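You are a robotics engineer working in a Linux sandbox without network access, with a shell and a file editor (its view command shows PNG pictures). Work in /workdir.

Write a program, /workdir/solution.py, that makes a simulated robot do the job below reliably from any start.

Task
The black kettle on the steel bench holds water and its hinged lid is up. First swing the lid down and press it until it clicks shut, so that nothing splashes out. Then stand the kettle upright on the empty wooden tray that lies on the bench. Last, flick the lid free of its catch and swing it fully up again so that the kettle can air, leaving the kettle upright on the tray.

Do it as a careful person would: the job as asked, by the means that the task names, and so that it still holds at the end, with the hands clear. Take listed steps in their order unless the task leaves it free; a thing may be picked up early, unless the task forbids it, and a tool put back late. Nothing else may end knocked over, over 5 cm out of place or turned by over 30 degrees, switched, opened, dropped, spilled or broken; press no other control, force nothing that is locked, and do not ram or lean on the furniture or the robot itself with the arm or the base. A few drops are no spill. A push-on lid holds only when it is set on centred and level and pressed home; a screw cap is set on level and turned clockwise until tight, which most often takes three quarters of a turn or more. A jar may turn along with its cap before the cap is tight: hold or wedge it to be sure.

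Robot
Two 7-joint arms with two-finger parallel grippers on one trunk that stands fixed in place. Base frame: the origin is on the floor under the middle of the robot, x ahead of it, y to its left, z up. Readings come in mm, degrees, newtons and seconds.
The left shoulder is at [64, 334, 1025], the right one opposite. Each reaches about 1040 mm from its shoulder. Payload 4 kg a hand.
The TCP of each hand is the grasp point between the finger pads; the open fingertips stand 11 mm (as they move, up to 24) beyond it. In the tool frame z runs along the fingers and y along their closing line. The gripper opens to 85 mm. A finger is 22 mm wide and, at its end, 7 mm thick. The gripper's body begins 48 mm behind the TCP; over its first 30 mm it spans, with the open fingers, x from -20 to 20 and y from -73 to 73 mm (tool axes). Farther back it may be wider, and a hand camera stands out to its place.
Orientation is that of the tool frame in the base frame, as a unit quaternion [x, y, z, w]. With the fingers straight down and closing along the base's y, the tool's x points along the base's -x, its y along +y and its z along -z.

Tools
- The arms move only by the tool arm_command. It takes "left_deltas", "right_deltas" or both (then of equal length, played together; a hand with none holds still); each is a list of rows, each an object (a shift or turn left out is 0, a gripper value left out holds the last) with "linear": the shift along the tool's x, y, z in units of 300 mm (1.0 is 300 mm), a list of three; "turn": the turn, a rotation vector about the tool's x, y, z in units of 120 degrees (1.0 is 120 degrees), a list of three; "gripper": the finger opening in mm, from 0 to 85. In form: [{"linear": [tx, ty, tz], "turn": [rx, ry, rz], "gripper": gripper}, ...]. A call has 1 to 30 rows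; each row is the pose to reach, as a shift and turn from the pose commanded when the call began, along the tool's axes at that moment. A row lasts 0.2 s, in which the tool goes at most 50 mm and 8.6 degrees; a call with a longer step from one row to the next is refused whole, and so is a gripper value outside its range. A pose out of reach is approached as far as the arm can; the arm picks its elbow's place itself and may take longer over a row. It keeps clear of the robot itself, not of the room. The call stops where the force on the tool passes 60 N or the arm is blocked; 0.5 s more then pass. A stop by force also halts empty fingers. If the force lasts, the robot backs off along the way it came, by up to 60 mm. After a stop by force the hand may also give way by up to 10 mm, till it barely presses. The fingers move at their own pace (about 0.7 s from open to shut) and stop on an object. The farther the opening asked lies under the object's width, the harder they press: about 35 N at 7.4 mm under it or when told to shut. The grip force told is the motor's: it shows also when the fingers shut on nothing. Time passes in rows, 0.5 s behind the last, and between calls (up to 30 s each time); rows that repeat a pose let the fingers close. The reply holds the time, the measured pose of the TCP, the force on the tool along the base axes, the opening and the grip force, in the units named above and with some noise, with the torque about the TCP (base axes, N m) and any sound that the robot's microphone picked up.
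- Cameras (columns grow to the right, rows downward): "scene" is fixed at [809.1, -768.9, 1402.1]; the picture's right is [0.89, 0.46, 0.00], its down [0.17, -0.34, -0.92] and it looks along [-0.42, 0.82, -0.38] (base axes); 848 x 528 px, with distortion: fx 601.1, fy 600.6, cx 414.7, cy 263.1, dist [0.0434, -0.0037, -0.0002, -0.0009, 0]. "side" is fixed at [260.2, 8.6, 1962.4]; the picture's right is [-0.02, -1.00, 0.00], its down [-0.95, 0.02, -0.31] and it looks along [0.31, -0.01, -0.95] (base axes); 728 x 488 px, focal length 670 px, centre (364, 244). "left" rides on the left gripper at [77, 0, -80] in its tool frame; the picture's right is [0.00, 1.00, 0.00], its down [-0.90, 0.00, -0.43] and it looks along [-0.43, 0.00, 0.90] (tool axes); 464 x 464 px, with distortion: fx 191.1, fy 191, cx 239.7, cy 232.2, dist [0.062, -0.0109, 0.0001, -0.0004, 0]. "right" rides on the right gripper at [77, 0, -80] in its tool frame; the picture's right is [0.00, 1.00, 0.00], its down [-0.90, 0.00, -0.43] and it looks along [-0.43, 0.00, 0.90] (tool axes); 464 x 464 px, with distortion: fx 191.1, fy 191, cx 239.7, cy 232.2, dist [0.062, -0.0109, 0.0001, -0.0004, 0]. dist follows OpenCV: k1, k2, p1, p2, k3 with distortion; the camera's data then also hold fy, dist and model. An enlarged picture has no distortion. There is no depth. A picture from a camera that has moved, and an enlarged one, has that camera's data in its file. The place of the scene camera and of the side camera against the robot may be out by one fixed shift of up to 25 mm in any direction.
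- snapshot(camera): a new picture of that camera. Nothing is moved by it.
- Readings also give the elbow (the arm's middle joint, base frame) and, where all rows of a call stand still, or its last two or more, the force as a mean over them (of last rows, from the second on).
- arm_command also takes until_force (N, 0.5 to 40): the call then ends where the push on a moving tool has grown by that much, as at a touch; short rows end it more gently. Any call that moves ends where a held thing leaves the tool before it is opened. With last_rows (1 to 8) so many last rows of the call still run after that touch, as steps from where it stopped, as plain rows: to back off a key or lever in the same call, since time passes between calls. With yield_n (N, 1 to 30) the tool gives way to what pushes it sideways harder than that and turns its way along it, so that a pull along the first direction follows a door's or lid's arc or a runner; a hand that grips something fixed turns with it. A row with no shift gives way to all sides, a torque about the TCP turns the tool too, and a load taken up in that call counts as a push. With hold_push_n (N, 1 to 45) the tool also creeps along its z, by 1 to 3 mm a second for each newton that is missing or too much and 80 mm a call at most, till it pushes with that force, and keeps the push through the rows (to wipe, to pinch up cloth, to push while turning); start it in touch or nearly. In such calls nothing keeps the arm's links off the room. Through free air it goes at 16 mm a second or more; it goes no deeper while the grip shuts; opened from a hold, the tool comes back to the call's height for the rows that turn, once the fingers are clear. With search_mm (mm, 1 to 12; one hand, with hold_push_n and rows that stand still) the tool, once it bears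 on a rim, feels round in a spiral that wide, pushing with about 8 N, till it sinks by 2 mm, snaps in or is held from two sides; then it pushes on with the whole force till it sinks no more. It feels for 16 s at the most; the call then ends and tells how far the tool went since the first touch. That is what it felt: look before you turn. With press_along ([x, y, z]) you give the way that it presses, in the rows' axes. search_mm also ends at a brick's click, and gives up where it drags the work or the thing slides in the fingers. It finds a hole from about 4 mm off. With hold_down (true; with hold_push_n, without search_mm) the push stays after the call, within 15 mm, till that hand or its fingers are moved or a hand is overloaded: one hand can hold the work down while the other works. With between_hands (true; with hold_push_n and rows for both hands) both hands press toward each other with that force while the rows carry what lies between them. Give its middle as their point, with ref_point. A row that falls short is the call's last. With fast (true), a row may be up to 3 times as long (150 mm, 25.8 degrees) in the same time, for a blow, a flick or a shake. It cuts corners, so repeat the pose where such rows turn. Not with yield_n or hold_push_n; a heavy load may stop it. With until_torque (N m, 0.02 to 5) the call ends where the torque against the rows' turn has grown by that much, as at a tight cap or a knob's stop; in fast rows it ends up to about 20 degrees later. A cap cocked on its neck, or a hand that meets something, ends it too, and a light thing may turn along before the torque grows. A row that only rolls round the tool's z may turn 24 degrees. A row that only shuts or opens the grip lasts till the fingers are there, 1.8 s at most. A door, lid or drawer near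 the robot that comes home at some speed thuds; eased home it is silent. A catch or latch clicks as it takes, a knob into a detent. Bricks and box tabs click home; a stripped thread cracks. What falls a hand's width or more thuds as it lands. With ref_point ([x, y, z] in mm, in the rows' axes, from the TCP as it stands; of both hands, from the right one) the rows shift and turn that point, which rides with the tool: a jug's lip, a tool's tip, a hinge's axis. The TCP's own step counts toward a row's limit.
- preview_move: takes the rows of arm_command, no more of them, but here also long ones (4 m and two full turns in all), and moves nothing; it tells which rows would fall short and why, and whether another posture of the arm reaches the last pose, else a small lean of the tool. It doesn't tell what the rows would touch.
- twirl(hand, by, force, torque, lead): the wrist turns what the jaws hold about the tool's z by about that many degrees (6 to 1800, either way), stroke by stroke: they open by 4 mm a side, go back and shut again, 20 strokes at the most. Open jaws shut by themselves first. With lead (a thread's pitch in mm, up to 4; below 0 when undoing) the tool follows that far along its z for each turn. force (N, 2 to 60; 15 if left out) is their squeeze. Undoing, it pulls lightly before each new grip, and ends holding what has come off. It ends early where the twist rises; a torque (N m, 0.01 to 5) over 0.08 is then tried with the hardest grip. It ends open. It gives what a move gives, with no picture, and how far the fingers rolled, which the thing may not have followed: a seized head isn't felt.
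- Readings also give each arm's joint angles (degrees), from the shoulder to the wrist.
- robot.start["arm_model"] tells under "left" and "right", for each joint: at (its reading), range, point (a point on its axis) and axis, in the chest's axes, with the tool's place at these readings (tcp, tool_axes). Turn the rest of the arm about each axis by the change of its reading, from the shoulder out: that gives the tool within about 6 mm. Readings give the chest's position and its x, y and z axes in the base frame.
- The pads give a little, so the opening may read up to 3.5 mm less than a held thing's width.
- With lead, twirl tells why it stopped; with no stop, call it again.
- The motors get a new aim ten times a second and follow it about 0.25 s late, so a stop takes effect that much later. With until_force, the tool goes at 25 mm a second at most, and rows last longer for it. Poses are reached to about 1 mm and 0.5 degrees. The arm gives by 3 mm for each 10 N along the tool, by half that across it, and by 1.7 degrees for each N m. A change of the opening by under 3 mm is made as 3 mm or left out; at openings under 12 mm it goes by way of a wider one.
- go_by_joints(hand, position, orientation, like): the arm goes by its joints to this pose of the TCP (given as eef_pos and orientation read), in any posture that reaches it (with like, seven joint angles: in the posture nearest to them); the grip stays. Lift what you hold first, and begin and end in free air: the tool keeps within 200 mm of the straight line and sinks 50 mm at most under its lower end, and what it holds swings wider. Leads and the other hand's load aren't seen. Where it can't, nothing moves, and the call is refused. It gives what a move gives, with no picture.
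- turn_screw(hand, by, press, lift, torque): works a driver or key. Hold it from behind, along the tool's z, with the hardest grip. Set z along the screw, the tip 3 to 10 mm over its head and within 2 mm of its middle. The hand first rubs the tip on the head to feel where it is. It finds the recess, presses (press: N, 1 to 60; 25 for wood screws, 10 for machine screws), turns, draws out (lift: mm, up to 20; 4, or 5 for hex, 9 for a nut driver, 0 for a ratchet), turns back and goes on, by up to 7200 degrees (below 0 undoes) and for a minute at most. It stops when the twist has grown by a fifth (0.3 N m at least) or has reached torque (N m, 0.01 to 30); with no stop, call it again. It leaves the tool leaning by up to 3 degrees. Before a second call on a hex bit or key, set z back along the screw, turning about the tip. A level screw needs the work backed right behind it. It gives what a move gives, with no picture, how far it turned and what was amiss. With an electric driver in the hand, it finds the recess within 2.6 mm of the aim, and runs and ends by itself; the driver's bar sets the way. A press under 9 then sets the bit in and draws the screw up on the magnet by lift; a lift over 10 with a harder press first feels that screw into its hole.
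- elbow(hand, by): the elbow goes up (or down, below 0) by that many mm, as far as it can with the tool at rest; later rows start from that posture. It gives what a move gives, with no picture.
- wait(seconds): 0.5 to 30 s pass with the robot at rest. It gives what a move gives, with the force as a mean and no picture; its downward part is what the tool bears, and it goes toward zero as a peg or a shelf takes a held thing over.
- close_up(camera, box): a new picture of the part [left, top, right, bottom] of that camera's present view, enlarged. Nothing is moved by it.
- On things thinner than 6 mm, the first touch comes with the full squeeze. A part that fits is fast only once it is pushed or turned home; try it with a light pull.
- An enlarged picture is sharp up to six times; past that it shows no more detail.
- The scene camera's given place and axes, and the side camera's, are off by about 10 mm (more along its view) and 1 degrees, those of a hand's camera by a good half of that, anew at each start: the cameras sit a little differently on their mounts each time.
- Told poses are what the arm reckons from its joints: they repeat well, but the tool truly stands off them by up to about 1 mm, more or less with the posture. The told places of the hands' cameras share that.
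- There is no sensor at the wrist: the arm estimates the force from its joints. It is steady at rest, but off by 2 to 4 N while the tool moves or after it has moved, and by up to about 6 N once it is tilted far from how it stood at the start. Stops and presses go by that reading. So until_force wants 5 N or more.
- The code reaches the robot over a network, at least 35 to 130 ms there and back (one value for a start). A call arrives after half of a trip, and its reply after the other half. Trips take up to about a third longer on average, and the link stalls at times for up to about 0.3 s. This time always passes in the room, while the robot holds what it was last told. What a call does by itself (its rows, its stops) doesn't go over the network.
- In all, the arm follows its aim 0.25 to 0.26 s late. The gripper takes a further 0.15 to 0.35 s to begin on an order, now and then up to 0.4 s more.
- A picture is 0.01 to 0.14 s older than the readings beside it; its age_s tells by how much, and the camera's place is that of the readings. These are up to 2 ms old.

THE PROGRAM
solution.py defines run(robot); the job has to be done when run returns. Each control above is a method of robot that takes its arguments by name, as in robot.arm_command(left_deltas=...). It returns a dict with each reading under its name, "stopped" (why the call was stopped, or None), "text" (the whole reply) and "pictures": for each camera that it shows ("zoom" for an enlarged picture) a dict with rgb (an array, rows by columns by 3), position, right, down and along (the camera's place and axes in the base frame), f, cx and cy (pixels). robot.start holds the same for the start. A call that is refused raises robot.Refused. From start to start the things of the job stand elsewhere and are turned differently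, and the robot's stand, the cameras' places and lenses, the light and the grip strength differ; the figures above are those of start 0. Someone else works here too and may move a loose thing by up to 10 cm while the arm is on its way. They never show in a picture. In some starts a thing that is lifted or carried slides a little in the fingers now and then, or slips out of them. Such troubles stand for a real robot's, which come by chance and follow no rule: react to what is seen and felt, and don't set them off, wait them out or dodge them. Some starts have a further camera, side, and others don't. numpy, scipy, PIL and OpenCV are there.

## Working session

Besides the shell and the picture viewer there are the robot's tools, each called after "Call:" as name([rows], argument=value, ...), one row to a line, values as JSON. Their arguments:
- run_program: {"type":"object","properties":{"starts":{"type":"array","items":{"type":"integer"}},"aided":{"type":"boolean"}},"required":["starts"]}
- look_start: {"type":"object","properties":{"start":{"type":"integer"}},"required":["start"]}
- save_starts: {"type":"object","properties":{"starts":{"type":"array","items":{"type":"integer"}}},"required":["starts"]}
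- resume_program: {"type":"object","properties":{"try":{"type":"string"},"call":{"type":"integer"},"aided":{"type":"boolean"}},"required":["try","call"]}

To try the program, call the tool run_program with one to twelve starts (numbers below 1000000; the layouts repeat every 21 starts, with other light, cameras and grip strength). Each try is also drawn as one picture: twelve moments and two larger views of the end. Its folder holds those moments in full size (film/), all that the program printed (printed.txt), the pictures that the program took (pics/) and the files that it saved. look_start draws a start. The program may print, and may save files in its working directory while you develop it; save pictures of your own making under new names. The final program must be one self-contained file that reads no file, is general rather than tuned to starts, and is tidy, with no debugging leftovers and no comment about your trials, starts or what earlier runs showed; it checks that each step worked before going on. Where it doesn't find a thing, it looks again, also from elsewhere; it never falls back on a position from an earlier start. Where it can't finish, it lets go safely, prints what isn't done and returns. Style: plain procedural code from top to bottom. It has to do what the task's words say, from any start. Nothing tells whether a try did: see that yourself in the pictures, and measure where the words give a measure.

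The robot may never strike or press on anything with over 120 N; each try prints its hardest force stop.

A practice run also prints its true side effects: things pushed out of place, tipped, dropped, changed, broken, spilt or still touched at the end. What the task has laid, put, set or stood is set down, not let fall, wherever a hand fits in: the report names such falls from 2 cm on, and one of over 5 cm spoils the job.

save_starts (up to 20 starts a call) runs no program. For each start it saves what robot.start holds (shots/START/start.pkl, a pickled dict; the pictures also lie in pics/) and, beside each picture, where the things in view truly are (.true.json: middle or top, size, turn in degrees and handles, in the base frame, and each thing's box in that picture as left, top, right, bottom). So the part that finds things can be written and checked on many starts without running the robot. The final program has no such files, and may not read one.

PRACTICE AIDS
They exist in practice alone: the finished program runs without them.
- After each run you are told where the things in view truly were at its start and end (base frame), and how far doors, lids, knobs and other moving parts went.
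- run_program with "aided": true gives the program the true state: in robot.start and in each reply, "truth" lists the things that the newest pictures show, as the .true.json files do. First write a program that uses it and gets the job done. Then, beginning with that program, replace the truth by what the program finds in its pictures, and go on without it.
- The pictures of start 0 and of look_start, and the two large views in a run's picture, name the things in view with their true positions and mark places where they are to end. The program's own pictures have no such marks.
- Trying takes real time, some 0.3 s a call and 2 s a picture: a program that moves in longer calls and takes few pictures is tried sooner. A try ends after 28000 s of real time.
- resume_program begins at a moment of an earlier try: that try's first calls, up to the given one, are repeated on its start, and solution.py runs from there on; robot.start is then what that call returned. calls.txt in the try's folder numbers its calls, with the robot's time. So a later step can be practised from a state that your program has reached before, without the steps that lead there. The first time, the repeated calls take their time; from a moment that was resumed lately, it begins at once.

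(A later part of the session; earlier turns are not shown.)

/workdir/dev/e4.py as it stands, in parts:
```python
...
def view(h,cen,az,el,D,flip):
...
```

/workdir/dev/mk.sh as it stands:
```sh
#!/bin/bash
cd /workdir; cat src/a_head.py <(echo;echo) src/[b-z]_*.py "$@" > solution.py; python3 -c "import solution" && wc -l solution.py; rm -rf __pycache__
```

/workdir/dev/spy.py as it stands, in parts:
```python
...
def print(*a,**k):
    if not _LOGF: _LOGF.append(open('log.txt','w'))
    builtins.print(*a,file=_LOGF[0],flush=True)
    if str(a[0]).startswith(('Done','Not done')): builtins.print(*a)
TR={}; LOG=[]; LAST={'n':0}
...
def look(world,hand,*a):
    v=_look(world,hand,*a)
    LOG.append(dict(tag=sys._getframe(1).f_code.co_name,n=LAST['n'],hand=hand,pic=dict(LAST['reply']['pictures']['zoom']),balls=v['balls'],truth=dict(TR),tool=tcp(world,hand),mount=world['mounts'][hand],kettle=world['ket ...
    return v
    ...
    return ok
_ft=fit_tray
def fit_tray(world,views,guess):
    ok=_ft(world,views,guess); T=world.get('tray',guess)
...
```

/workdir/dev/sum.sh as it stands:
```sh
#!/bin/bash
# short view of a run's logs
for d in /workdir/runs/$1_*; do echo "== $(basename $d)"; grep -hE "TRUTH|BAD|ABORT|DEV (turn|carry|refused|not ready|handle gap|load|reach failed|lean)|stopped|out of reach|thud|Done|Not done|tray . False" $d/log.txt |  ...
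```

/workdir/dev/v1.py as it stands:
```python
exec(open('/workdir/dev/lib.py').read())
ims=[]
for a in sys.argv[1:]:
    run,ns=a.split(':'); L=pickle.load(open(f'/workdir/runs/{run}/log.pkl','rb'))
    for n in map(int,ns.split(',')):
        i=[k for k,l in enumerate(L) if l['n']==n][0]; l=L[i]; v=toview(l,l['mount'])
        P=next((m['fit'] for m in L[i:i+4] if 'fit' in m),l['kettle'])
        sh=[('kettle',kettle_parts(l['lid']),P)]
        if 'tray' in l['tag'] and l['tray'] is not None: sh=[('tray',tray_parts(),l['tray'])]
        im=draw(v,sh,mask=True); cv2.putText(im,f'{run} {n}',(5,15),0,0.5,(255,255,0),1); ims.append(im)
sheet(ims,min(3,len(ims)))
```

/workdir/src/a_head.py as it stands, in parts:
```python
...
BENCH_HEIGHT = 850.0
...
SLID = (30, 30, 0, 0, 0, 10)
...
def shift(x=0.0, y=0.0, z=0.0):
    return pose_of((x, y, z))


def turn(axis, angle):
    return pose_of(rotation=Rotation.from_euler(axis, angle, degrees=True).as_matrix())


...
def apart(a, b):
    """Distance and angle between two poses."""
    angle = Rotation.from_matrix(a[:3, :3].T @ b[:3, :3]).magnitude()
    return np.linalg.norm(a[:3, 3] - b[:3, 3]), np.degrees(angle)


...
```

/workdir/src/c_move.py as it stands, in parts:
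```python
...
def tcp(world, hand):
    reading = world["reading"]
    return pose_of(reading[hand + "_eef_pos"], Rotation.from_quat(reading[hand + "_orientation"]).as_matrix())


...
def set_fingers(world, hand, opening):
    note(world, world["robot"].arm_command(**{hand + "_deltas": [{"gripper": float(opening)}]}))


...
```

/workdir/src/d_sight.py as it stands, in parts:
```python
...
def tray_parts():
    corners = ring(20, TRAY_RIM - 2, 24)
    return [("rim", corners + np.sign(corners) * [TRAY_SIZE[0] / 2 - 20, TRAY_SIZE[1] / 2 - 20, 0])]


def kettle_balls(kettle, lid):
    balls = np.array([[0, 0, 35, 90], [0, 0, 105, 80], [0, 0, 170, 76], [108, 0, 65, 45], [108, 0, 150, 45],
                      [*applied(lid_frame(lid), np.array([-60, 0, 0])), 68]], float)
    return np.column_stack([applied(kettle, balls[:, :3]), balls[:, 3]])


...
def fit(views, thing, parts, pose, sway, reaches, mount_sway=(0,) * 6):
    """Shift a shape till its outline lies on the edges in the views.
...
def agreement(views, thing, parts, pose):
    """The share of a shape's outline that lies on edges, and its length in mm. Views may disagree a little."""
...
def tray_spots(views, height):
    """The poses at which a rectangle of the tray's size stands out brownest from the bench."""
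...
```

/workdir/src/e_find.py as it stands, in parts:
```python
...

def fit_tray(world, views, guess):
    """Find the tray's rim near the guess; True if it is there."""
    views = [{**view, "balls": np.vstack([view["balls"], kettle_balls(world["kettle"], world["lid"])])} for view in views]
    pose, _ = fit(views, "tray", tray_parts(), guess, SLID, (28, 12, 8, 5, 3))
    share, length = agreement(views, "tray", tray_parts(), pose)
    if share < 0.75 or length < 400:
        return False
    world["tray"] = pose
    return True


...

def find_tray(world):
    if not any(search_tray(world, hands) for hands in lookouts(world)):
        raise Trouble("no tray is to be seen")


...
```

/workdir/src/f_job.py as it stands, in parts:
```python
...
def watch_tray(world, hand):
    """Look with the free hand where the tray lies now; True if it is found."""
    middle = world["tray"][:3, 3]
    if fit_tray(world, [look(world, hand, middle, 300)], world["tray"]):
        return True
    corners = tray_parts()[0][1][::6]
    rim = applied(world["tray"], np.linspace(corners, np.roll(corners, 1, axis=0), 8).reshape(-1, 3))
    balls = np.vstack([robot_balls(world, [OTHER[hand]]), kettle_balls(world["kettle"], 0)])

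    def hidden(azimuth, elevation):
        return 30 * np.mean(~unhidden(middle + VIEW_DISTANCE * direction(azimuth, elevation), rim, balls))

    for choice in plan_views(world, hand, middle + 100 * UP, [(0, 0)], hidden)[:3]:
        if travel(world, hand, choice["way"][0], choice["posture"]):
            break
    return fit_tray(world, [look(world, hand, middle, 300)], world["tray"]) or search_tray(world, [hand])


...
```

Call:
run_program(starts=[38,23,21,22,24,26,27,28,29,30], aided=true)

```text
start 38: the program ran to its end; ended at 214 s after 154 calls; force stops 0; side effects: none; picture: runs/021_start38/film.png
truly, at the start (base frame, mm): kettle lid middle [703.0, -310.0, 1105.0], turned to 74.9 degrees (shut 0.0, open 82.0); kettle middle [718.0, -310.0, 948.0], turned 175.0 degrees; wood tray top [688.0, 119.0, 856.0], turned 76.0 degrees
truly, at the end (base frame, mm): kettle lid middle [633.0, 125.0, 1112.0], turned to 82.0 degrees (shut 0.0, open 82.0); kettle middle [655.0, 124.0, 954.0], turned 176.0 degrees; wood tray top [688.0, 119.0, 856.0], turned 76.0 degrees
truly, parts that move: kettle lid turns from 0 (shut) to 82 (open) degrees: 74.9 at the start, -0 to 82 on the way, 82 at the end; kettle switch turns from 0 (shut) to 14 (open) degrees: 0 at the start, 0 to 0 on the way, 0 at the end; middle bench drawer slides from 0 (shut) to 340 (open) mm: 0 at the start, 0 to 0 on the way, 0 at the end; right box clip turns from 0 (shut) to 198 (open) degrees: 197 at the start, 197 to 197 on the way, 197 at the end; left box clip turns from 0 (shut) to 198 (open) degrees: 197 at the start, 197 to 197 on the way, 197 at the end
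Done: the kettle stands on the tray with its lid up.

start 23: the program ran to its end; ended at 212 s after 145 calls; force stops 0; side effects: none; picture: runs/021_start23/film.png
truly, at the start (base frame, mm): kettle lid middle [587.0, -211.0, 1105.0], turned to 74.9 degrees (shut 0.0, open 82.0); kettle middle [602.0, -211.0, 948.0], turned 177.0 degrees; wood tray top [587.0, 151.0, 856.0], turned 22.0 degrees; kettle switch middle [583.0, -114.0, 872.0], turned to 0.0 degrees (shut 0.0, open 14.0)
truly, at the end (base frame, mm): kettle lid middle [534.0, 150.0, 1112.0], turned to 82.0 degrees (shut 0.0, open 82.0); kettle middle [555.0, 150.0, 954.0], turned 177.0 degrees; wood tray top [587.0, 151.0, 856.0], turned 22.0 degrees
truly, parts that move: kettle lid turns from 0 (shut) to 82 (open) degrees: 74.9 at the start, -0 to 82 on the way, 82 at the end; kettle switch turns from 0 (shut) to 14 (open) degrees: 0 at the start, 0 to 0 on the way, 0 at the end; middle bench drawer slides from 0 (shut) to 340 (open) mm: 0 at the start, 0 to 0 on the way, 0 at the end; right box clip turns from 0 (shut) to 198 (open) degrees: 197 at the start, 197 to 197 on the way, 197 at the end; left box clip turns from 0 (shut) to 198 (open) degrees: 197 at the start, 197 to 197 on the way, 197 at the end
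Done: the kettle stands on the tray with its lid up.

start 21: the program ran to its end; ended at 226 s after 152 calls; force stops 0; side effects: none; picture: runs/021_start21/film.png
truly, at the start (base frame, mm): kettle lid middle [622.0, -226.0, 1105.0], turned to 74.9 degrees (shut 0.0, open 82.0); kettle middle [615.0, -240.0, 948.0], turned 61.0 degrees; wood tray top [555.0, 243.0, 856.0], turned 88.0 degrees
truly, at the end (base frame, mm): kettle lid middle [508.0, 268.0, 1112.0], turned to 82.0 degrees (shut 0.0, open 82.0); kettle middle [528.0, 257.0, 954.0], turned 150.0 degrees; wood tray top [555.0, 243.0, 856.0], turned 88.0 degrees
truly, parts that move: kettle lid turns from 0 (shut) to 82 (open) degrees: 74.9 at the start, -0 to 82 on the way, 82 at the end; middle bench drawer slides from 0 (shut) to 340 (open) mm: 0 at the start, 0 to 0 on the way, 0 at the end; kettle switch turns from 0 (shut) to 14 (open) degrees: 0 at the start, 0 to 0 on the way, 0 at the end; right box clip turns from 0 (shut) to 198 (open) degrees: 197 at the start, 197 to 197 on the way, 197 at the end; left bench drawer slides from 0 (shut) to 340 (open) mm: 0 at the start, 0 to 0 on the way, 0 at the end
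Done: the kettle stands on the tray with its lid up.

start 22: the program ran to its end; ended at 238 s after 154 calls; force stops 0; side effects: none; picture: runs/021_start22/film.png
truly, at the start (base frame, mm): kettle lid middle [572.0, -258.0, 1105.0], turned to 74.9 degrees (shut 0.0, open 82.0); kettle middle [569.0, -273.0, 948.0], turned 77.0 degrees; wood tray top [676.0, 215.0, 856.0], turned -99.0 degrees
truly, at the end (base frame, mm): kettle lid middle [626.0, 235.0, 1112.0], turned to 82.0 degrees (shut 0.0, open 82.0); kettle middle [646.0, 226.0, 954.0], turned 155.0 degrees; wood tray top [676.0, 215.0, 856.0], turned -99.0 degrees
truly, parts that move: kettle lid turns from 0 (shut) to 82 (open) degrees: 74.9 at the start, -0 to 82 on the way, 82 at the end; kettle switch turns from 0 (shut) to 14 (open) degrees: 0 at the start, 0 to 0 on the way, 0 at the end; middle bench drawer slides from 0 (shut) to 340 (open) mm: 0 at the start, 0 to 0 on the way, 0 at the end; left box clip turns from 0 (shut) to 198 (open) degrees: 197 at the start, 197 to 197 on the way, 197 at the end
Done: the kettle stands on the tray with its lid up.

start 24: the program ran to its end; ended at 220 s after 149 calls; force stops 0; side effects: none; picture: runs/021_start24/film.png
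truly, at the start (base frame, mm): kettle lid middle [586.0, -175.0, 1105.0], turned to 74.9 degrees (shut 0.0, open 82.0); kettle middle [598.0, -166.0, 948.0], turned -143.0 degrees; wood tray top [536.0, 80.0, 856.0], turned -179.0 degrees; wooden tray middle [536.0, 80.0, 861.0], turned -179.0 degrees; kettle switch middle [521.0, -103.0, 872.0], turned to 0.0 degrees (shut 0.0, open 14.0)
truly, at the end (base frame, mm): kettle lid middle [536.0, 26.0, 1112.0], turned to 81.8 degrees (shut 0.0, open 82.0); kettle middle [537.0, 48.0, 954.0], turned -93.0 degrees; wood tray top [536.0, 80.0, 856.0], turned -179.0 degrees
truly, parts that move: kettle lid turns from 0 (shut) to 82 (open) degrees: 74.9 at the start, -0 to 81.8 on the way, 81.8 at the end; kettle switch turns from 0 (shut) to 14 (open) degrees: 0 at the start, 0 to 0 on the way, 0 at the end; middle bench drawer slides from 0 (shut) to 340 (open) mm: 0 at the start, 0 to 0 on the way, 0 at the end; right box clip turns from 0 (shut) to 198 (open) degrees: 197 at the start, 197 to 197 on the way, 197 at the end; left box clip turns from 0 (shut) to 198 (open) degrees: 197 at the start, 197 to 197 on the way, 197 at the end
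Done: the kettle stands on the tray with its lid up.

start 26: the program ran to its end; ended at 250 s after 169 calls; force stops 0; side effects: none; picture: runs/021_start26/film.png
truly, at the start (base frame, mm): kettle lid middle [631.0, -290.0, 1105.0], turned to 74.9 degrees (shut 0.0, open 82.0); kettle middle [633.0, -275.0, 948.0], turned -101.0 degrees; wood tray top [632.0, 157.0, 856.0], turned 67.0 degrees
truly, at the end (base frame, mm): kettle lid middle [578.0, 157.0, 1112.0], turned to 81.9 degrees (shut 0.0, open 82.0); kettle middle [600.0, 158.0, 954.0], turned -179.0 degrees; wood tray top [632.0, 157.0, 856.0], turned 67.0 degrees
truly, parts that move: kettle lid turns from 0 (shut) to 82 (open) degrees: 74.9 at the start, -0 to 81.9 on the way, 81.9 at the end; kettle switch turns from 0 (shut) to 14 (open) degrees: 0 at the start, 0 to 0 on the way, 0 at the end; middle bench drawer slides from 0 (shut) to 340 (open) mm: 0 at the start, 0 to 0 on the way, 0 at the end
Done: the kettle stands on the tray with its lid up.

start 27: the program ran to its end; ended at 208 s after 145 calls; force stops 0; side effects: none; picture: runs/021_start27/film.png
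truly, at the start (base frame, mm): kettle lid middle [609.0, -142.0, 1105.0], turned to 74.9 degrees (shut 0.0, open 82.0); kettle middle [597.0, -133.0, 948.0], turned -39.0 degrees; wood tray top [524.0, 306.0, 856.0], turned -17.0 degrees; kettle switch middle [556.0, -223.0, 872.0], turned to 0.0 degrees (shut 0.0, open 14.0)
truly, at the end (base frame, mm): kettle lid middle [566.0, 275.0, 1112.0], turned to 81.9 degrees (shut 0.0, open 82.0); kettle middle [548.0, 287.0, 954.0], turned -37.0 degrees; wood tray top [524.0, 306.0, 856.0], turned -17.0 degrees
truly, parts that move: kettle lid turns from 0 (shut) to 82 (open) degrees: 74.9 at the start, -0 to 82 on the way, 81.9 at the end; kettle switch turns from 0 (shut) to 14 (open) degrees: 0 at the start, 0 to 0 on the way, 0 at the end; right box clip turns from 0 (shut) to 198 (open) degrees: 197 at the start, 197 to 197 on the way, 197 at the end; middle bench drawer slides from 0 (shut) to 340 (open) mm: 0 at the start, 0 to 0 on the way, 0 at the end; left box clip turns from 0 (shut) to 198 (open) degrees: 197 at the start, 197 to 197 on the way, 197 at the end
Done: the kettle stands on the tray with its lid up.

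start 28: the program ran to its end; ended at 223 s after 145 calls; force stops 0; side effects: none; picture: runs/021_start28/film.png
truly, at the start (base frame, mm): kettle lid middle [731.0, -324.0, 1105.0], turned to 74.9 degrees (shut 0.0, open 82.0); kettle middle [739.0, -312.0, 948.0], turned -125.0 degrees; wood tray top [632.0, 230.0, 856.0], turned -51.0 degrees
truly, at the end (base frame, mm): kettle lid middle [656.0, 182.0, 1112.0], turned to 81.9 degrees (shut 0.0, open 82.0); kettle middle [646.0, 202.0, 954.0], turned -65.0 degrees; wood tray top [632.0, 230.0, 856.0], turned -51.0 degrees
truly, parts that move: kettle lid turns from 0 (shut) to 82 (open) degrees: 74.9 at the start, 0 to 81.9 on the way, 81.9 at the end; kettle switch turns from 0 (shut) to 14 (open) degrees: 0 at the start, 0 to 0 on the way, 0 at the end; middle bench drawer slides from 0 (shut) to 340 (open) mm: 0 at the start, 0 to 0 on the way, 0 at the end; right box clip turns from 0 (shut) to 198 (open) degrees: 197 at the start, 197 to 197 on the way, 197 at the end; left box clip turns from 0 (shut) to 198 (open) degrees: 197 at the start, 197 to 197 on the way, 197 at the end
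Done: the kettle stands on the tray with its lid up.

start 29: the program ran to its end; ended at 208 s after 148 calls; force stops 0; side effects: none; picture: runs/021_start29/film.png
truly, at the start (base frame, mm): kettle lid middle [560.0, -162.0, 1105.0], turned to 74.9 degrees (shut 0.0, open 82.0); kettle middle [545.0, -160.0, 948.0], turned -9.0 degrees; wood tray top [487.0, 271.0, 856.0], turned -106.0 degrees; kettle switch middle [553.0, -259.0, 872.0], turned to 0.0 degrees (shut 0.0, open 14.0)
truly, at the end (base frame, mm): kettle lid middle [542.0, 253.0, 1112.0], turned to 81.9 degrees (shut 0.0, open 82.0); kettle middle [521.0, 259.0, 954.0], turned -17.0 degrees; wood tray top [487.0, 271.0, 856.0], turned -106.0 degrees
truly, parts that move: kettle lid turns from 0 (shut) to 82 (open) degrees: 74.9 at the start, -0 to 82 on the way, 81.9 at the end; kettle switch turns from 0 (shut) to 14 (open) degrees: 0 at the start, 0 to 0 on the way, 0 at the end; middle bench drawer slides from 0 (shut) to 340 (open) mm: 0 at the start, 0 to 0 on the way, 0 at the end; right box clip turns from 0 (shut) to 198 (open) degrees: 197 at the start, 197 to 197 on the way, 197 at the end; left box clip turns from 0 (shut) to 198 (open) degrees: 197 at the start, 197 to 197 on the way, 197 at the end
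Done: the kettle stands on the tray with its lid up.

start 30: the program ran to its end; ended at 286 s after 196 calls; force stops 0; side effects: none; picture: runs/021_start30/film.png
truly, at the start (base frame, mm): kettle lid middle [632.0, -175.0, 1105.0], turned to 74.9 degrees (shut 0.0, open 82.0); kettle middle [619.0, -167.0, 948.0], turned -34.0 degrees; wood tray top [678.0, 358.0, 856.0], turned -77.0 degrees
truly, at the end (base frame, mm): kettle lid middle [695.0, 308.0, 1112.0], turned to 82.0 degrees (shut 0.0, open 82.0); kettle middle [688.0, 329.0, 954.0], turned -72.0 degrees; wood tray top [678.0, 358.0, 856.0], turned -77.0 degrees
truly, parts that move: kettle lid turns from 0 (shut) to 82 (open) degrees: 74.9 at the start, -0 to 82 on the way, 82 at the end; kettle switch turns from 0 (shut) to 14 (open) degrees: 0 at the start, 0 to 0 on the way, 0 at the end; middle bench drawer slides from 0 (shut) to 340 (open) mm: 0 at the start, 0 to 0 on the way, 0 at the end; right box clip turns from 0 (shut) to 198 (open) degrees: 197 at the start, 197 to 197 on the way, 197 at the end; left box clip turns from 0 (shut) to 198 (open) degrees: 197 at the start, 197 to 197 on the way, 197 at the end
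Done: the kettle stands on the tray with its lid up.
```

```bash
cd /workdir && sed -i 's/reach failed|lean)/reach failed|swing gap)/' dev/sum.sh; dev/sum.sh 021 | grep -v "DEV load.* \[ *[0-5]\.[0-9 ] "; grep -h "DEV lean" runs/021_*/log.txt | sort -k3 -n | tail -4; grep -h "DEV swung" runs/021_*/log.txt | tr -d '[]' | awk '{m=0; for(i=4;i<=10;i++){v=$i<0?-$i:$i; if(v>m)m=v}; if(m>8)print}'
```

```text
== 021_start21
DEV refused left [-69.   10.1  -4.   65.8 -46.2 103.5  46.6] [ -9.5  46.9 -45.4  77.3 -83.9  52.3  65.6]
DEV swing gap 31
DEV carry right 90 18.0 [ 0.  -0.9 -0.3] [554.2 244.5 856. ]
DEV handle gap 48.4 15.3
DEV load 16.6 gap 50.8 True [8.4 2. ] z 41 strain [81.8]
Done: the kettle stands on the tray with its lid up.
== 021_start22
DEV not ready right 3.8 [ 19.9 -11.7  45.3  79.5  -6.6  93.9 134.6]
DEV carry right 80 24.0 [ 0.  -0.9 -0.3] [675.3 217.  856. ]
DEV handle gap 46.4 20.1
Done: the kettle stands on the tray with its lid up.
== 021_start23
DEV carry left 0 11.2 [ 0.   0.9 -0.3] [585.4 152.  856. ]
DEV handle gap 46.7 18.0
  115 tray r False [-1.3 -0.3]
  116 tray r False [-1.3 -0.3]
Done: the kettle stands on the tray with its lid up.
== 021_start24
DEV not ready right 3.2 [ -4.4  -6.   -2.1  78.3  -8.   88.2 111.2]
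DEV carry left 50 13.8 [ 0.   0.9 -0.3] [533.8  83.5 856. ]
DEV handle gap 48.0 19.8
  120 tray r False [3.3 1.8]
Done: the kettle stands on the tray with its lid up.
== 021_start26
DEV turn right -80 22.0 [-0.8  0.  -0.6]
   TRUTH 83 kettle [633.0, -275.0, 948.0] -101.0 -> [606.0, -243.0, 948.0] -180.0 0
DEV carry left 0 11.3 [ 0.   0.9 -0.3] [628.7 157.2 856. ]
DEV handle gap 47.2 14.6
Done: the kettle stands on the tray with its lid up.
== 021_start27
DEV carry right 0 15.6 [ 0.   0.9 -0.3] [523.4 306.5 856. ]
DEV handle gap 47.2 18.7
DEV load 16.9 gap 48.4 True [8.4 1.8] z 41 strain [52.6]
  115 tray r False [-0.5  0.3]
  144 tray r False [-0.7  0.4]
Done: the kettle stands on the tray with its lid up.
== 021_start28
DEV carry right 60 23.2 [ 0.   0.9 -0.3] [630. 229. 856.]
DEV handle gap 46.4 18.5
DEV load 14.4 gap 50.4 True [17.4  4. ] z 35 strain [79.]
DEV load 15.1 gap 49.6 True [10.8  4.1] z 50 strain [69.9]
Done: the kettle stands on the tray with its lid up.
== 021_start29
DEV not ready right 4.6 [ 22.3 -21.6 -16.8  94.7  29.6  74.7 151.7]
DEV carry right -10 9.6 [ 0.   0.9 -0.3] [487.9 273.6 856. ]
DEV handle gap 46.3 24.2
Done: the kettle stands on the tray with its lid up.
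== 021_start30
DEV not ready left 6.4 [ 31.6   8.1  -5.   63.9  -7.5  88.7 -67.6]
DEV carry right -70 25.9 [ 0.   0.9 -0.3] [575.   0. 850.]
DEV handle gap 46.8 19.2
DEV carry left 30 12.9 [ 0.   0.9 -0.3] [678.8 359.6 856. ]
DEV handle gap 47.2 18.9
DEV load 15.0 gap 48.4 True [9.1 2.4] z 38 strain [82.9]
DEV swing gap 15
Done: the kettle stands on the tray with its lid up.
== 021_start38
DEV refused right [ -45.8   18.4  -31.1   60.1  -33.7   84.5 -136.1] [-68.9  39.1 -48.3 105.3  86.3 -70.1  21.4]
DEV refused right [-62.7  33.6 -43.2  94.1  56.4 -31.7 -18.6] [-68.9  39.1 -48.3 105.3  86.3 -70.1  21.4]
DEV not ready right 8.4 [-68.9  39.1 -48.3 105.3  86.3 -70.1  21.4]
DEV swing gap 9
DEV refused right [-62.7  33.6 -43.2  94.1  56.4 -31.7 -18.6] [ 58.4  25.9  24.7 115.1 -71.9 -81.8  -9.8]
DEV not ready right 8.8 [ 58.4  25.9  24.7 115.1 -71.9 -81.8  -9.8]
DEV swing gap -12
DEV not ready right 9.0 [ 64.5  43.9  40.   87.4 -97.9 -82.6  -4.4]
DEV carry right 0 12.4 [ 0.  -0.9 -0.3] [684.4 120.2 856. ]
DEV handle gap 47.3 22.3
DEV load 14.2 gap 47.3 True [6.5 0.4] z 46 strain [85.8]
Done: the kettle stands on the tray with its lid up.
DEV lean 105 err [-2.5  1.9  1.2] 0.2 tilt 1/0 lid 82.0
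DEV lean 123 err [-3.1  1.5  1.8] -0.3 tilt 1/0 lid -0.0
DEV lean 144 err [-1.4  2.8  1.6] -0.5 tilt 2/0 lid -0.0
DEV lean 165 err [-2.7  2.6  0.7] -0.1 tilt 1/0 lid -0.0
```

View /workdir/runs/021_start38/film.png

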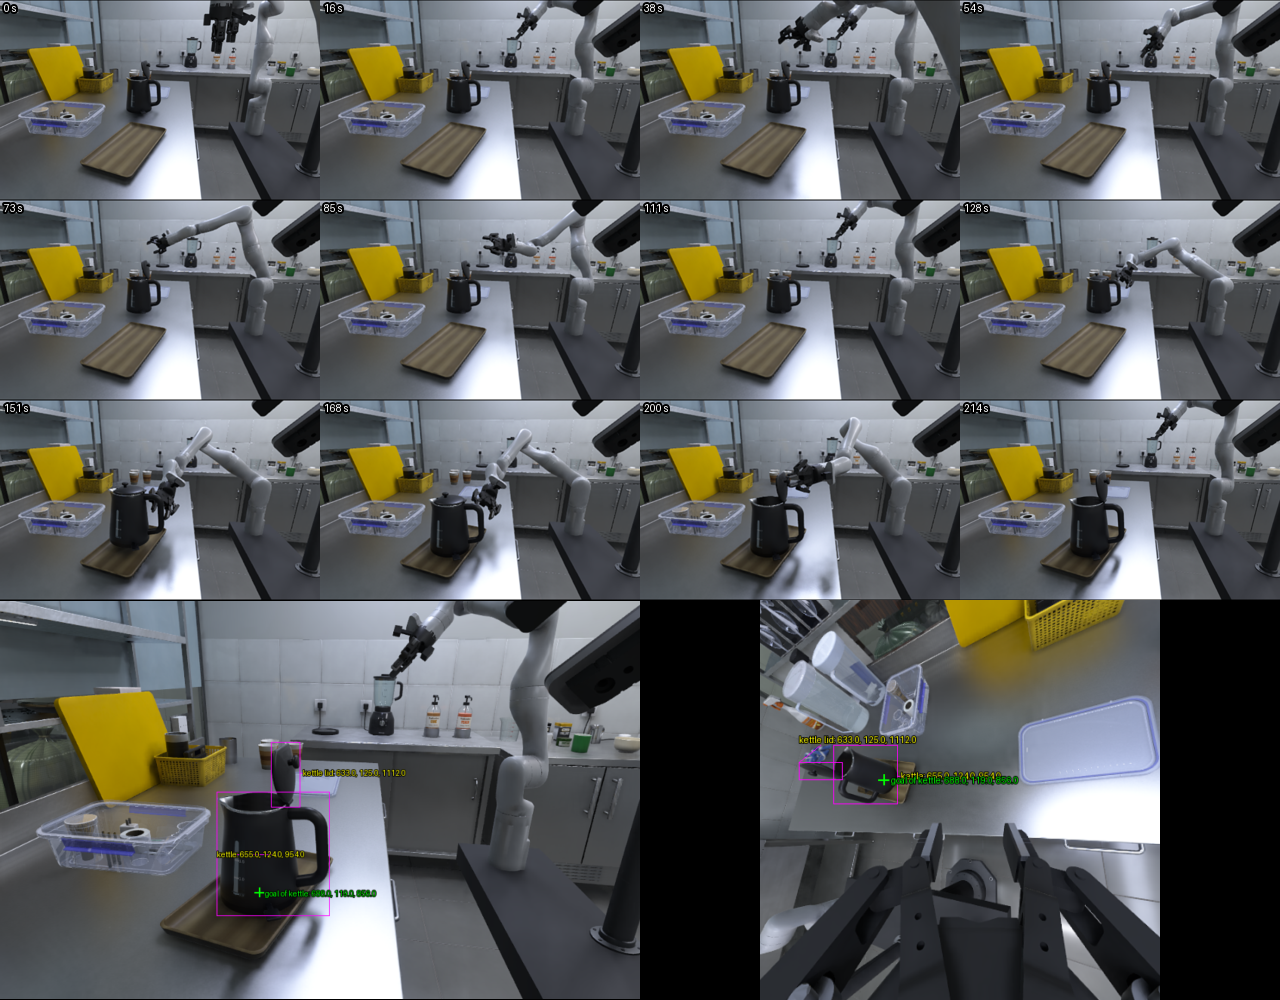

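```bash
cd /workdir && grep -h -A3 -B1 "tray . False" runs/021_start{23,24,27}/log.txt | cut -c1-100; python3 dev/v1.py 021_start23:115,116 021_start24:120 021_start27:115,144 020_start33:144
```

```text
  112 take_ b ok 0.86/2409 err [-1.4  0.8  0. ] 0.8 tilt 0/0 lid -0.0
  115 tray r False [-1.3 -0.3]
  116 tray r False [-1.3 -0.3]
  117 tray l True [-1.7  0.9]
DEV swung right [ 0.4 -0.3  1.7 -0.1 -1.4  0.2  0.3]
DEV lid right 3.7 [ 0.2 -0.8 -0.5]
--
  117 take_ b ok 0.88/1560 err [-0.3  1.6  0. ] -0.2 tilt 0/0 lid -0.0
  120 tray r False [3.3 1.8]
  121 tray l True [-2.2  3.1]
DEV swung right [-0.5  0.2 -1.  -0.4  0.8  0.2 -0.6]
DEV lid right 4.5 [-0.4  0.1 -0.9]
--
  112 take_ b ok 0.89/2139 err [-2.4  3.8  0. ] 0.1 tilt 0/0 lid -0.0
  115 tray r False [-0.5  0.3]
  116 tray l True [-0.7  0.4]
DEV swung right [-0.6  0.1 -0.8 -0.4  1.   0.2 -1. ]
DEV lid right 5.9 [-0.2  0.8 -0.5]
--
  141 take_ b ok 0.90/2469 err [-2.4  4.7  0. ] -0.1 tilt 0/0 lid 81.9
  144 tray r False [-0.7  0.4]
  145 tray l True [-0.8  0.4]
Done: the kettle stands on the tray with its lid up.
END {'kettle lid': ([566.0, 275.0, 1112.0], 81.9, None), 'kettle': ([548.0, 287.0, 954.0], None, 0),
```

View /workdir/pics/z.png

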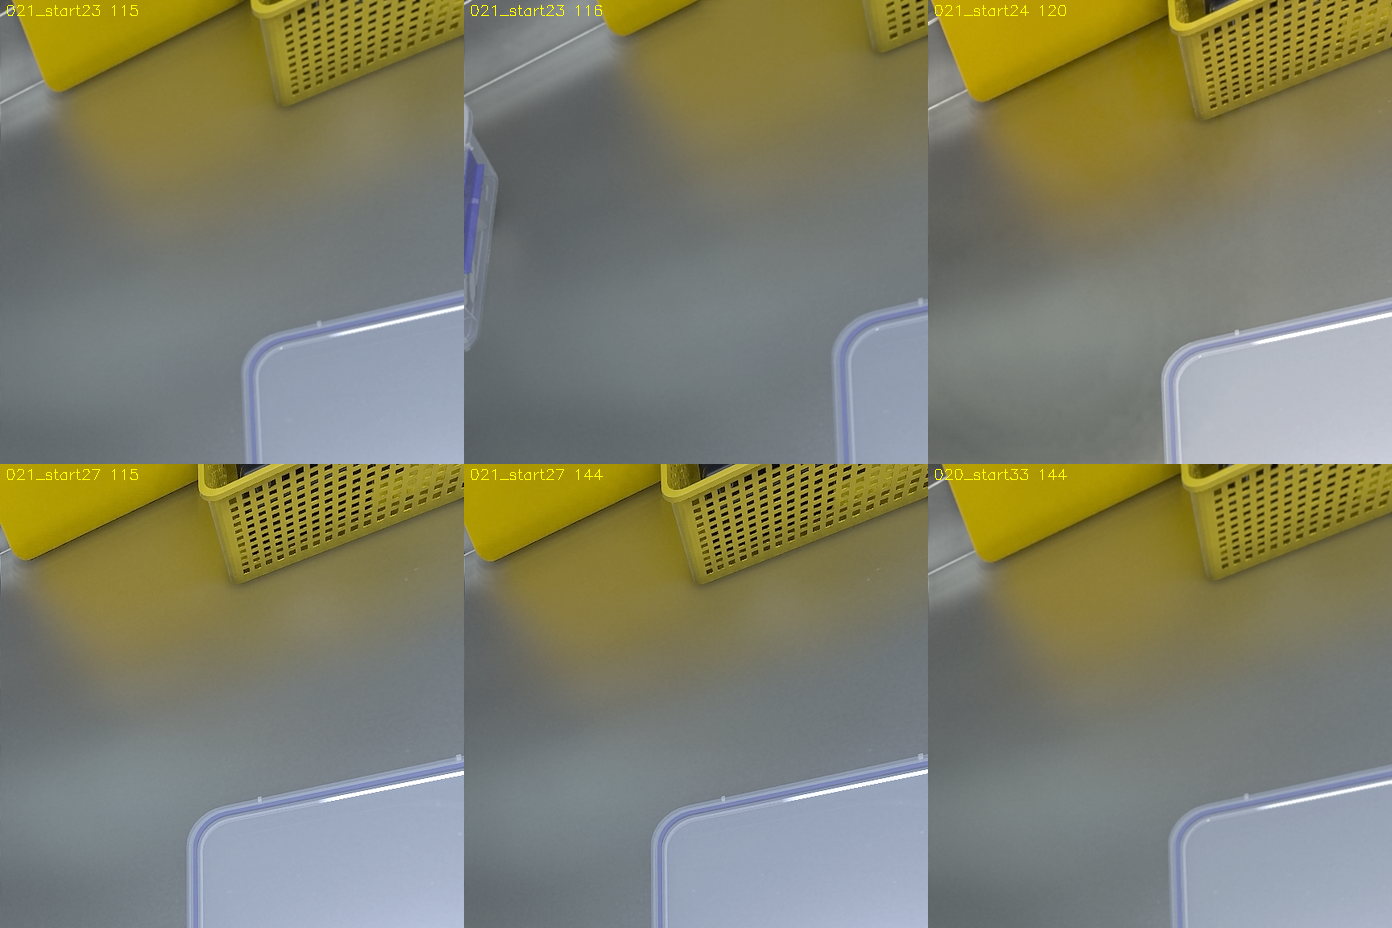

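```bash
cd /workdir && python3 - <<'EOF'
def sub(f,a,b):
    s=open(f).read(); assert s.count(a)==1,(f,a,s.count(a)); open(f,'w').write(s.replace(a,b))
def subfn(f,name,nxt,new):
    s=open(f).read(); i=s.index('def '+name+'('); j=s.index(nxt,i) if nxt else len(s); open(f,'w').write(s[:i]+new+s[j:])
subfn('src/e_find.py','fit_tray','def find_tray','''def beside_kettle(world, view):
    """The view, without what the kettle hides."""
    return {**view, "balls": np.vstack([view["balls"], kettle_balls(world["kettle"], world["lid"])])}


def check_tray(world, hands, guess):
    """Look with the nearest of these hands whether the tray lies about there, and if so, where exactly."""
    nearest = min(hands, key=lambda hand: apart(tcp(world, hand), guess)[0])
    views = [beside_kettle(world, look(world, nearest, guess[:3, 3], 250))]
    pose, _ = fit(views, "tray", tray_parts(), guess, SLID, (28, 12, 8, 5, 3))
    share, length = agreement(views, "tray", tray_parts(), pose)
    print("DEV tray", round(share, 2), length)
    if share < 0.75 or length < 400:
        return False
    world["tray"] = pose
    return True


def search_tray(world, hands):
    """Look for the tray where it was last seen, then wherever these hands' cameras see; True if it is found."""
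    if "tray" in world and check_tray(world, hands, world["tray"]):
        return True
    views = [beside_kettle(world, look(world, hand)) for hand in hands]
    return any(check_tray(world, hands, spot) for spot in tray_spots(views, BENCH_HEIGHT))


''')
sub('src/f_job.py','''    if fit_tray(world, [look(world, hand, middle, 300)], world["tray"]):
''','''    if check_tray(world, [hand], world["tray"]):
''')
sub('src/f_job.py','''    return fit_tray(world, [look(world, hand, middle, 300)], world["tray"]) or search_tray(world, [hand])''','''    return search_tray(world, [hand])''')
sub('dev/spy.py','''_ft=fit_tray
def fit_tray(world,views,guess):''','''_ft=check_tray
def check_tray(world,views,guess):''')
EOF
cat > dev/chaos.py <<'EOF'


MODES={(590,172):'kettle',(575,195):'tray',(502,160):'rim',(574,262):'drop2',(587,151):'drop3',(524,306):'rim2',(656,236):'tray',(561,162):'drop1'}
ST={'n':0}
def mode():
    if 'mode' not in ST and 'wood tray' in TR:
        t=TR['wood tray']['top']; ST['mode']=MODES.get((round(t[0]),round(t[1])),''); print('DEV carry MODE',ST['mode'])
    return ST.get('mode','')
def once(k):
    if k in ST: return False
    ST[k]=1; print('DEV carry CHAOS',k); return True
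_pl=swing_lid
def swing_lid(world,end):
    if mode()=='kettle' and once('lid%d'%end): world['kettle']=shift(-50,-60)@world['kettle']@turn('z',15)
    return _pl(world,end)
_nm=next_moves
def next_moves(world):
    if mode()=='kettle' and once('carry'): world['kettle']=shift(20,25)@world['kettle']
    if mode()=='tray' and once('tray'): world['tray']=shift(-55,-70)@world['tray']@turn('z',15)
    return _nm(world)
_wt=watch_tray
def watch_tray(world,hand):
    r=_wt(world,hand)
    if mode()=='rim' and once('rim'): world['tray']=world['tray']@shift(0,35)
    if mode()=='rim2' and once('rim'): world['tray']=world['tray']@shift(0,-95)
    return r
_hw=hangs_well
def hangs_well(world):
    ST['n']+=1
    if mode()=='drop%d'%ST['n'] and once('drop'): set_fingers(world,world['hold']['hand'],85)
    return _hw(world)
EOF
dev/mk.sh dev/spy.py dev/chaos.py
```

```text
1406 solution.py
```

Call:
run_program(starts=[4,10,11,16,2,6,15,18], aided=true)

```text
start 4: the program ran to its end; ended at 293 s after 211 calls; force stops 0; side effects: none; picture: runs/022_start4/film.png
truly, at the start (base frame, mm): kettle lid middle [616.0, -191.0, 1105.0], turned to 74.9 degrees (shut 0.0, open 82.0); kettle middle [619.0, -177.0, 948.0], turned -104.0 degrees; wood tray top [590.0, 172.0, 856.0], turned -21.0 degrees; kettle switch middle [519.0, -178.0, 872.0], turned to 0.0 degrees (shut 0.0, open 14.0)
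truly, at the end (base frame, mm): kettle lid middle [540.0, 184.0, 1112.0], turned to 82.0 degrees (shut 0.0, open 82.0); kettle middle [561.0, 179.0, 954.0], turned 167.0 degrees; wood tray top [590.0, 172.0, 856.0], turned -21.0 degrees
truly, parts that move: kettle lid turns from 0 (shut) to 82 (open) degrees: 74.9 at the start, -0 to 82 on the way, 82 at the end; kettle switch turns from 0 (shut) to 14 (open) degrees: 0 at the start, 0 to 0 on the way, 0 at the end; middle bench drawer slides from 0 (shut) to 340 (open) mm: 0 at the start, 0 to 0 on the way, 0 at the end; right box clip turns from 0 (shut) to 198 (open) degrees: 197 at the start, 197 to 197 on the way, 197 at the end; left box clip turns from 0 (shut) to 198 (open) degrees: 197 at the start, 197 to 197 on the way, 197 at the end
Done: the kettle stands on the tray with its lid up.

start 10: the program ran to its end; ended at 216 s after 150 calls; force stops 0; side effects: none; picture: runs/022_start10/film.png
truly, at the start (base frame, mm): kettle lid middle [637.0, -293.0, 1105.0], turned to 74.9 degrees (shut 0.0, open 82.0); kettle middle [632.0, -279.0, 948.0], turned -71.0 degrees; wood tray top [575.0, 195.0, 856.0], turned -10.0 degrees; kettle switch middle [548.0, -332.0, 872.0], turned to 0.0 degrees (shut 0.0, open 14.0)
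truly, at the end (base frame, mm): kettle lid middle [609.0, 154.0, 1112.0], turned to 81.9 degrees (shut 0.0, open 82.0); kettle middle [594.0, 169.0, 954.0], turned -48.0 degrees; wood tray top [575.0, 195.0, 856.0], turned -10.0 degrees
truly, parts that move: kettle lid turns from 0 (shut) to 82 (open) degrees: 74.9 at the start, -0 to 82 on the way, 81.9 at the end; kettle switch turns from 0 (shut) to 14 (open) degrees: 0 at the start, 0 to 0 on the way, 0 at the end; middle bench drawer slides from 0 (shut) to 340 (open) mm: 0 at the start, 0 to 0 on the way, 0 at the end; right bench drawer slides from 0 (shut) to 340 (open) mm: 0 at the start, 0 to 0 on the way, 0 at the end; right box clip turns from 0 (shut) to 198 (open) degrees: 197 at the start, 197 to 197 on the way, 197 at the end; left box clip turns from 0 (shut) to 198 (open) degrees: 197 at the start, 197 to 197 on the way, 197 at the end
Done: the kettle stands on the tray with its lid up.

start 11: the program ran to its end; ended at 255 s after 191 calls; force stops 0; side effects: none; picture: runs/022_start11/film.png
truly, at the start (base frame, mm): kettle lid middle [598.0, -270.0, 1105.0], turned to 74.9 degrees (shut 0.0, open 82.0); kettle middle [583.0, -265.0, 948.0], turned -20.0 degrees; wood tray top [502.0, 160.0, 856.0], turned 0.0 degrees; wooden tray middle [502.0, 160.0, 861.0], turned 0.0 degrees
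truly, at the end (base frame, mm): kettle lid middle [557.0, 163.0, 1112.0], turned to 82.0 degrees (shut 0.0, open 82.0); kettle middle [535.0, 163.0, 954.0], turned -3.0 degrees; wood tray top [501.0, 162.0, 856.0], turned 1.0 degrees
truly, parts that move: kettle lid turns from 0 (shut) to 82 (open) degrees: 74.9 at the start, -0 to 82 on the way, 82 at the end; kettle switch turns from 0 (shut) to 14 (open) degrees: 0 at the start, 0 to 0 on the way, 0 at the end; middle bench drawer slides from 0 (shut) to 340 (open) mm: 0 at the start, 0 to 0 on the way, 0 at the end; right box clip turns from 0 (shut) to 198 (open) degrees: 197 at the start, 197 to 197 on the way, 197 at the end; left box clip turns from 0 (shut) to 198 (open) degrees: 197 at the start, 197 to 197 on the way, 197 at the end; left bench drawer slides from 0 (shut) to 340 (open) mm: 0 at the start, 0 to 0 on the way, 0 at the end
Done: the kettle stands on the tray with its lid up.

start 16: the program ran to its end; ended at 295 s after 199 calls; force stops 0; side effects: wood tray was pushed out of place; picture: runs/022_start16/film.png
truly, at the start (base frame, mm): kettle lid middle [697.0, -337.0, 1105.0], turned to 74.9 degrees (shut 0.0, open 82.0); kettle middle [694.0, -322.0, 948.0], turned -84.0 degrees; wood tray top [574.0, 262.0, 856.0], turned -103.0 degrees; kettle switch middle [601.0, -357.0, 872.0], turned to 0.0 degrees (shut 0.0, open 14.0)
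truly, at the end (base frame, mm): kettle lid middle [562.0, 477.0, 1112.0], turned to 81.9 degrees (shut 0.0, open 82.0); kettle middle [541.0, 484.0, 954.0], turned -22.0 degrees; wood tray top [512.0, 494.0, 856.0], turned -98.0 degrees
truly, parts that move: kettle lid turns from 0 (shut) to 82 (open) degrees: 74.9 at the start, -0 to 82 on the way, 81.9 at the end; kettle switch turns from 0 (shut) to 14 (open) degrees: 0 at the start, 0 to 0 on the way, 0 at the end; middle bench drawer slides from 0 (shut) to 340 (open) mm: 0 at the start, 0 to 0 on the way, 0 at the end; right bench drawer slides from 0 (shut) to 340 (open) mm: 0 at the start, 0 to 0 on the way, 0 at the end; right box clip turns from 0 (shut) to 198 (open) degrees: 197 at the start, 197 to 197 on the way, 197 at the end; left bench drawer slides from 0 (shut) to 340 (open) mm: 0 at the start, 0 to 0 on the way, 0 at the end
Done: the kettle stands on the tray with its lid up.

start 2: the program ran to its end; ended at 203 s after 140 calls; force stops 0; side effects: none; picture: runs/022_start2/film.png
truly, at the start (base frame, mm): kettle lid middle [587.0, -211.0, 1105.0], turned to 74.9 degrees (shut 0.0, open 82.0); kettle middle [602.0, -211.0, 948.0], turned 177.0 degrees; wood tray top [587.0, 151.0, 856.0], turned 22.0 degrees; wooden tray middle [587.0, 151.0, 861.0], turned 22.0 degrees
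truly, at the end (base frame, mm): kettle lid middle [529.0, 149.0, 1112.0], turned to 82.0 degrees (shut 0.0, open 82.0); kettle middle [551.0, 148.0, 954.0], turned 177.0 degrees; wood tray top [606.0, 147.0, 856.0], turned 21.0 degrees
truly, parts that move: kettle lid turns from 0 (shut) to 82 (open) degrees: 74.9 at the start, -0 to 82 on the way, 82 at the end; kettle switch turns from 0 (shut) to 14 (open) degrees: 0 at the start, 0 to 0 on the way, 0 at the end; middle bench drawer slides from 0 (shut) to 340 (open) mm: 0 at the start, 0 to 0 on the way, 0 at the end; right box clip turns from 0 (shut) to 198 (open) degrees: 197 at the start, 197 to 197 on the way, 197 at the end; left bench drawer slides from 0 (shut) to 340 (open) mm: 0 at the start, 0 to 0 on the way, 0 at the end; left box clip turns from 0 (shut) to 198 (open) degrees: 197 at the start, 197 to 197 on the way, 197 at the end
Done: the kettle stands on the tray with its lid up.

start 6: the program ran to its end; ended at 321 s after 226 calls; force stops 0; side effects: none; picture: runs/022_start6/film.png
truly, at the start (base frame, mm): kettle lid middle [609.0, -142.0, 1105.0], turned to 74.9 degrees (shut 0.0, open 82.0); kettle middle [597.0, -133.0, 948.0], turned -39.0 degrees; wood tray top [524.0, 306.0, 856.0], turned -17.0 degrees; kettle switch middle [556.0, -223.0, 872.0], turned to 0.0 degrees (shut 0.0, open 14.0)
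truly, at the end (base frame, mm): kettle lid middle [565.0, 282.0, 1112.0], turned to 81.9 degrees (shut 0.0, open 82.0); kettle middle [546.0, 293.0, 954.0], turned -31.0 degrees; wood tray top [522.0, 311.0, 856.0], turned -17.0 degrees
truly, parts that move: kettle lid turns from 0 (shut) to 82 (open) degrees: 74.9 at the start, -0 to 82 on the way, 81.9 at the end; kettle switch turns from 0 (shut) to 14 (open) degrees: 0 at the start, 0 to 0 on the way, 0 at the end; right box clip turns from 0 (shut) to 198 (open) degrees: 197 at the start, 197 to 197 on the way, 197 at the end; middle bench drawer slides from 0 (shut) to 340 (open) mm: 0 at the start, 0 to 0 on the way, 0 at the end; left box clip turns from 0 (shut) to 198 (open) degrees: 197 at the start, 197 to 197 on the way, 197 at the end
Done: the kettle stands on the tray with its lid up.

start 15: the program ran to its end; ended at 298 s after 199 calls; force stops 0; side effects: none; picture: runs/022_start15/film.png
truly, at the start (base frame, mm): kettle lid middle [563.0, -147.0, 1105.0], turned to 74.9 degrees (shut 0.0, open 82.0); kettle middle [578.0, -148.0, 948.0], turned 177.0 degrees; wood tray top [656.0, 236.0, 856.0], turned -90.0 degrees; kettle switch middle [558.0, -50.0, 872.0], turned to 0.0 degrees (shut 0.0, open 14.0)
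truly, at the end (base frame, mm): kettle lid middle [602.0, 247.0, 1112.0], turned to 81.7 degrees (shut 0.0, open 82.0); kettle middle [623.0, 244.0, 954.0], turned 170.0 degrees; wood tray top [656.0, 236.0, 856.0], turned -90.0 degrees
truly, parts that move: kettle lid turns from 0 (shut) to 82 (open) degrees: 74.9 at the start, -0 to 81.7 on the way, 81.7 at the end; kettle switch turns from 0 (shut) to 14 (open) degrees: 0 at the start, 0 to 0 on the way, 0 at the end; middle bench drawer slides from 0 (shut) to 340 (open) mm: 0 at the start, 0 to 0 on the way, 0 at the end
Done: the kettle stands on the tray with its lid up.

start 18: the program ran to its end; ended at 290 s after 194 calls; force stops 0; side effects: none; picture: runs/022_start18/film.png
truly, at the start (base frame, mm): kettle lid middle [721.0, -294.0, 1105.0], turned to 74.9 degrees (shut 0.0, open 82.0); kettle middle [730.0, -282.0, 948.0], turned -129.0 degrees; wood tray top [561.0, 162.0, 856.0], turned -100.0 degrees
truly, at the end (base frame, mm): kettle lid middle [508.0, 185.0, 1112.0], turned to 82.0 degrees (shut 0.0, open 82.0); kettle middle [528.0, 177.0, 954.0], turned 159.0 degrees; wood tray top [561.0, 162.0, 856.0], turned -100.0 degrees
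truly, parts that move: kettle lid turns from 0 (shut) to 82 (open) degrees: 74.9 at the start, 0 to 82 on the way, 82 at the end; kettle switch turns from 0 (shut) to 14 (open) degrees: 0 at the start, 0 to 0 on the way, 0 at the end; right box clip turns from 0 (shut) to 198 (open) degrees: 197 at the start, 197 to 197 on the way, 197 at the end; middle bench drawer slides from 0 (shut) to 340 (open) mm: 0 at the start, 0 to 0 on the way, 0 at the end; right bench drawer slides from 0 (shut) to 340 (open) mm: 0 at the start, 0 to 0 on the way, 0 at the end
Done: the kettle stands on the tray with its lid up.
```

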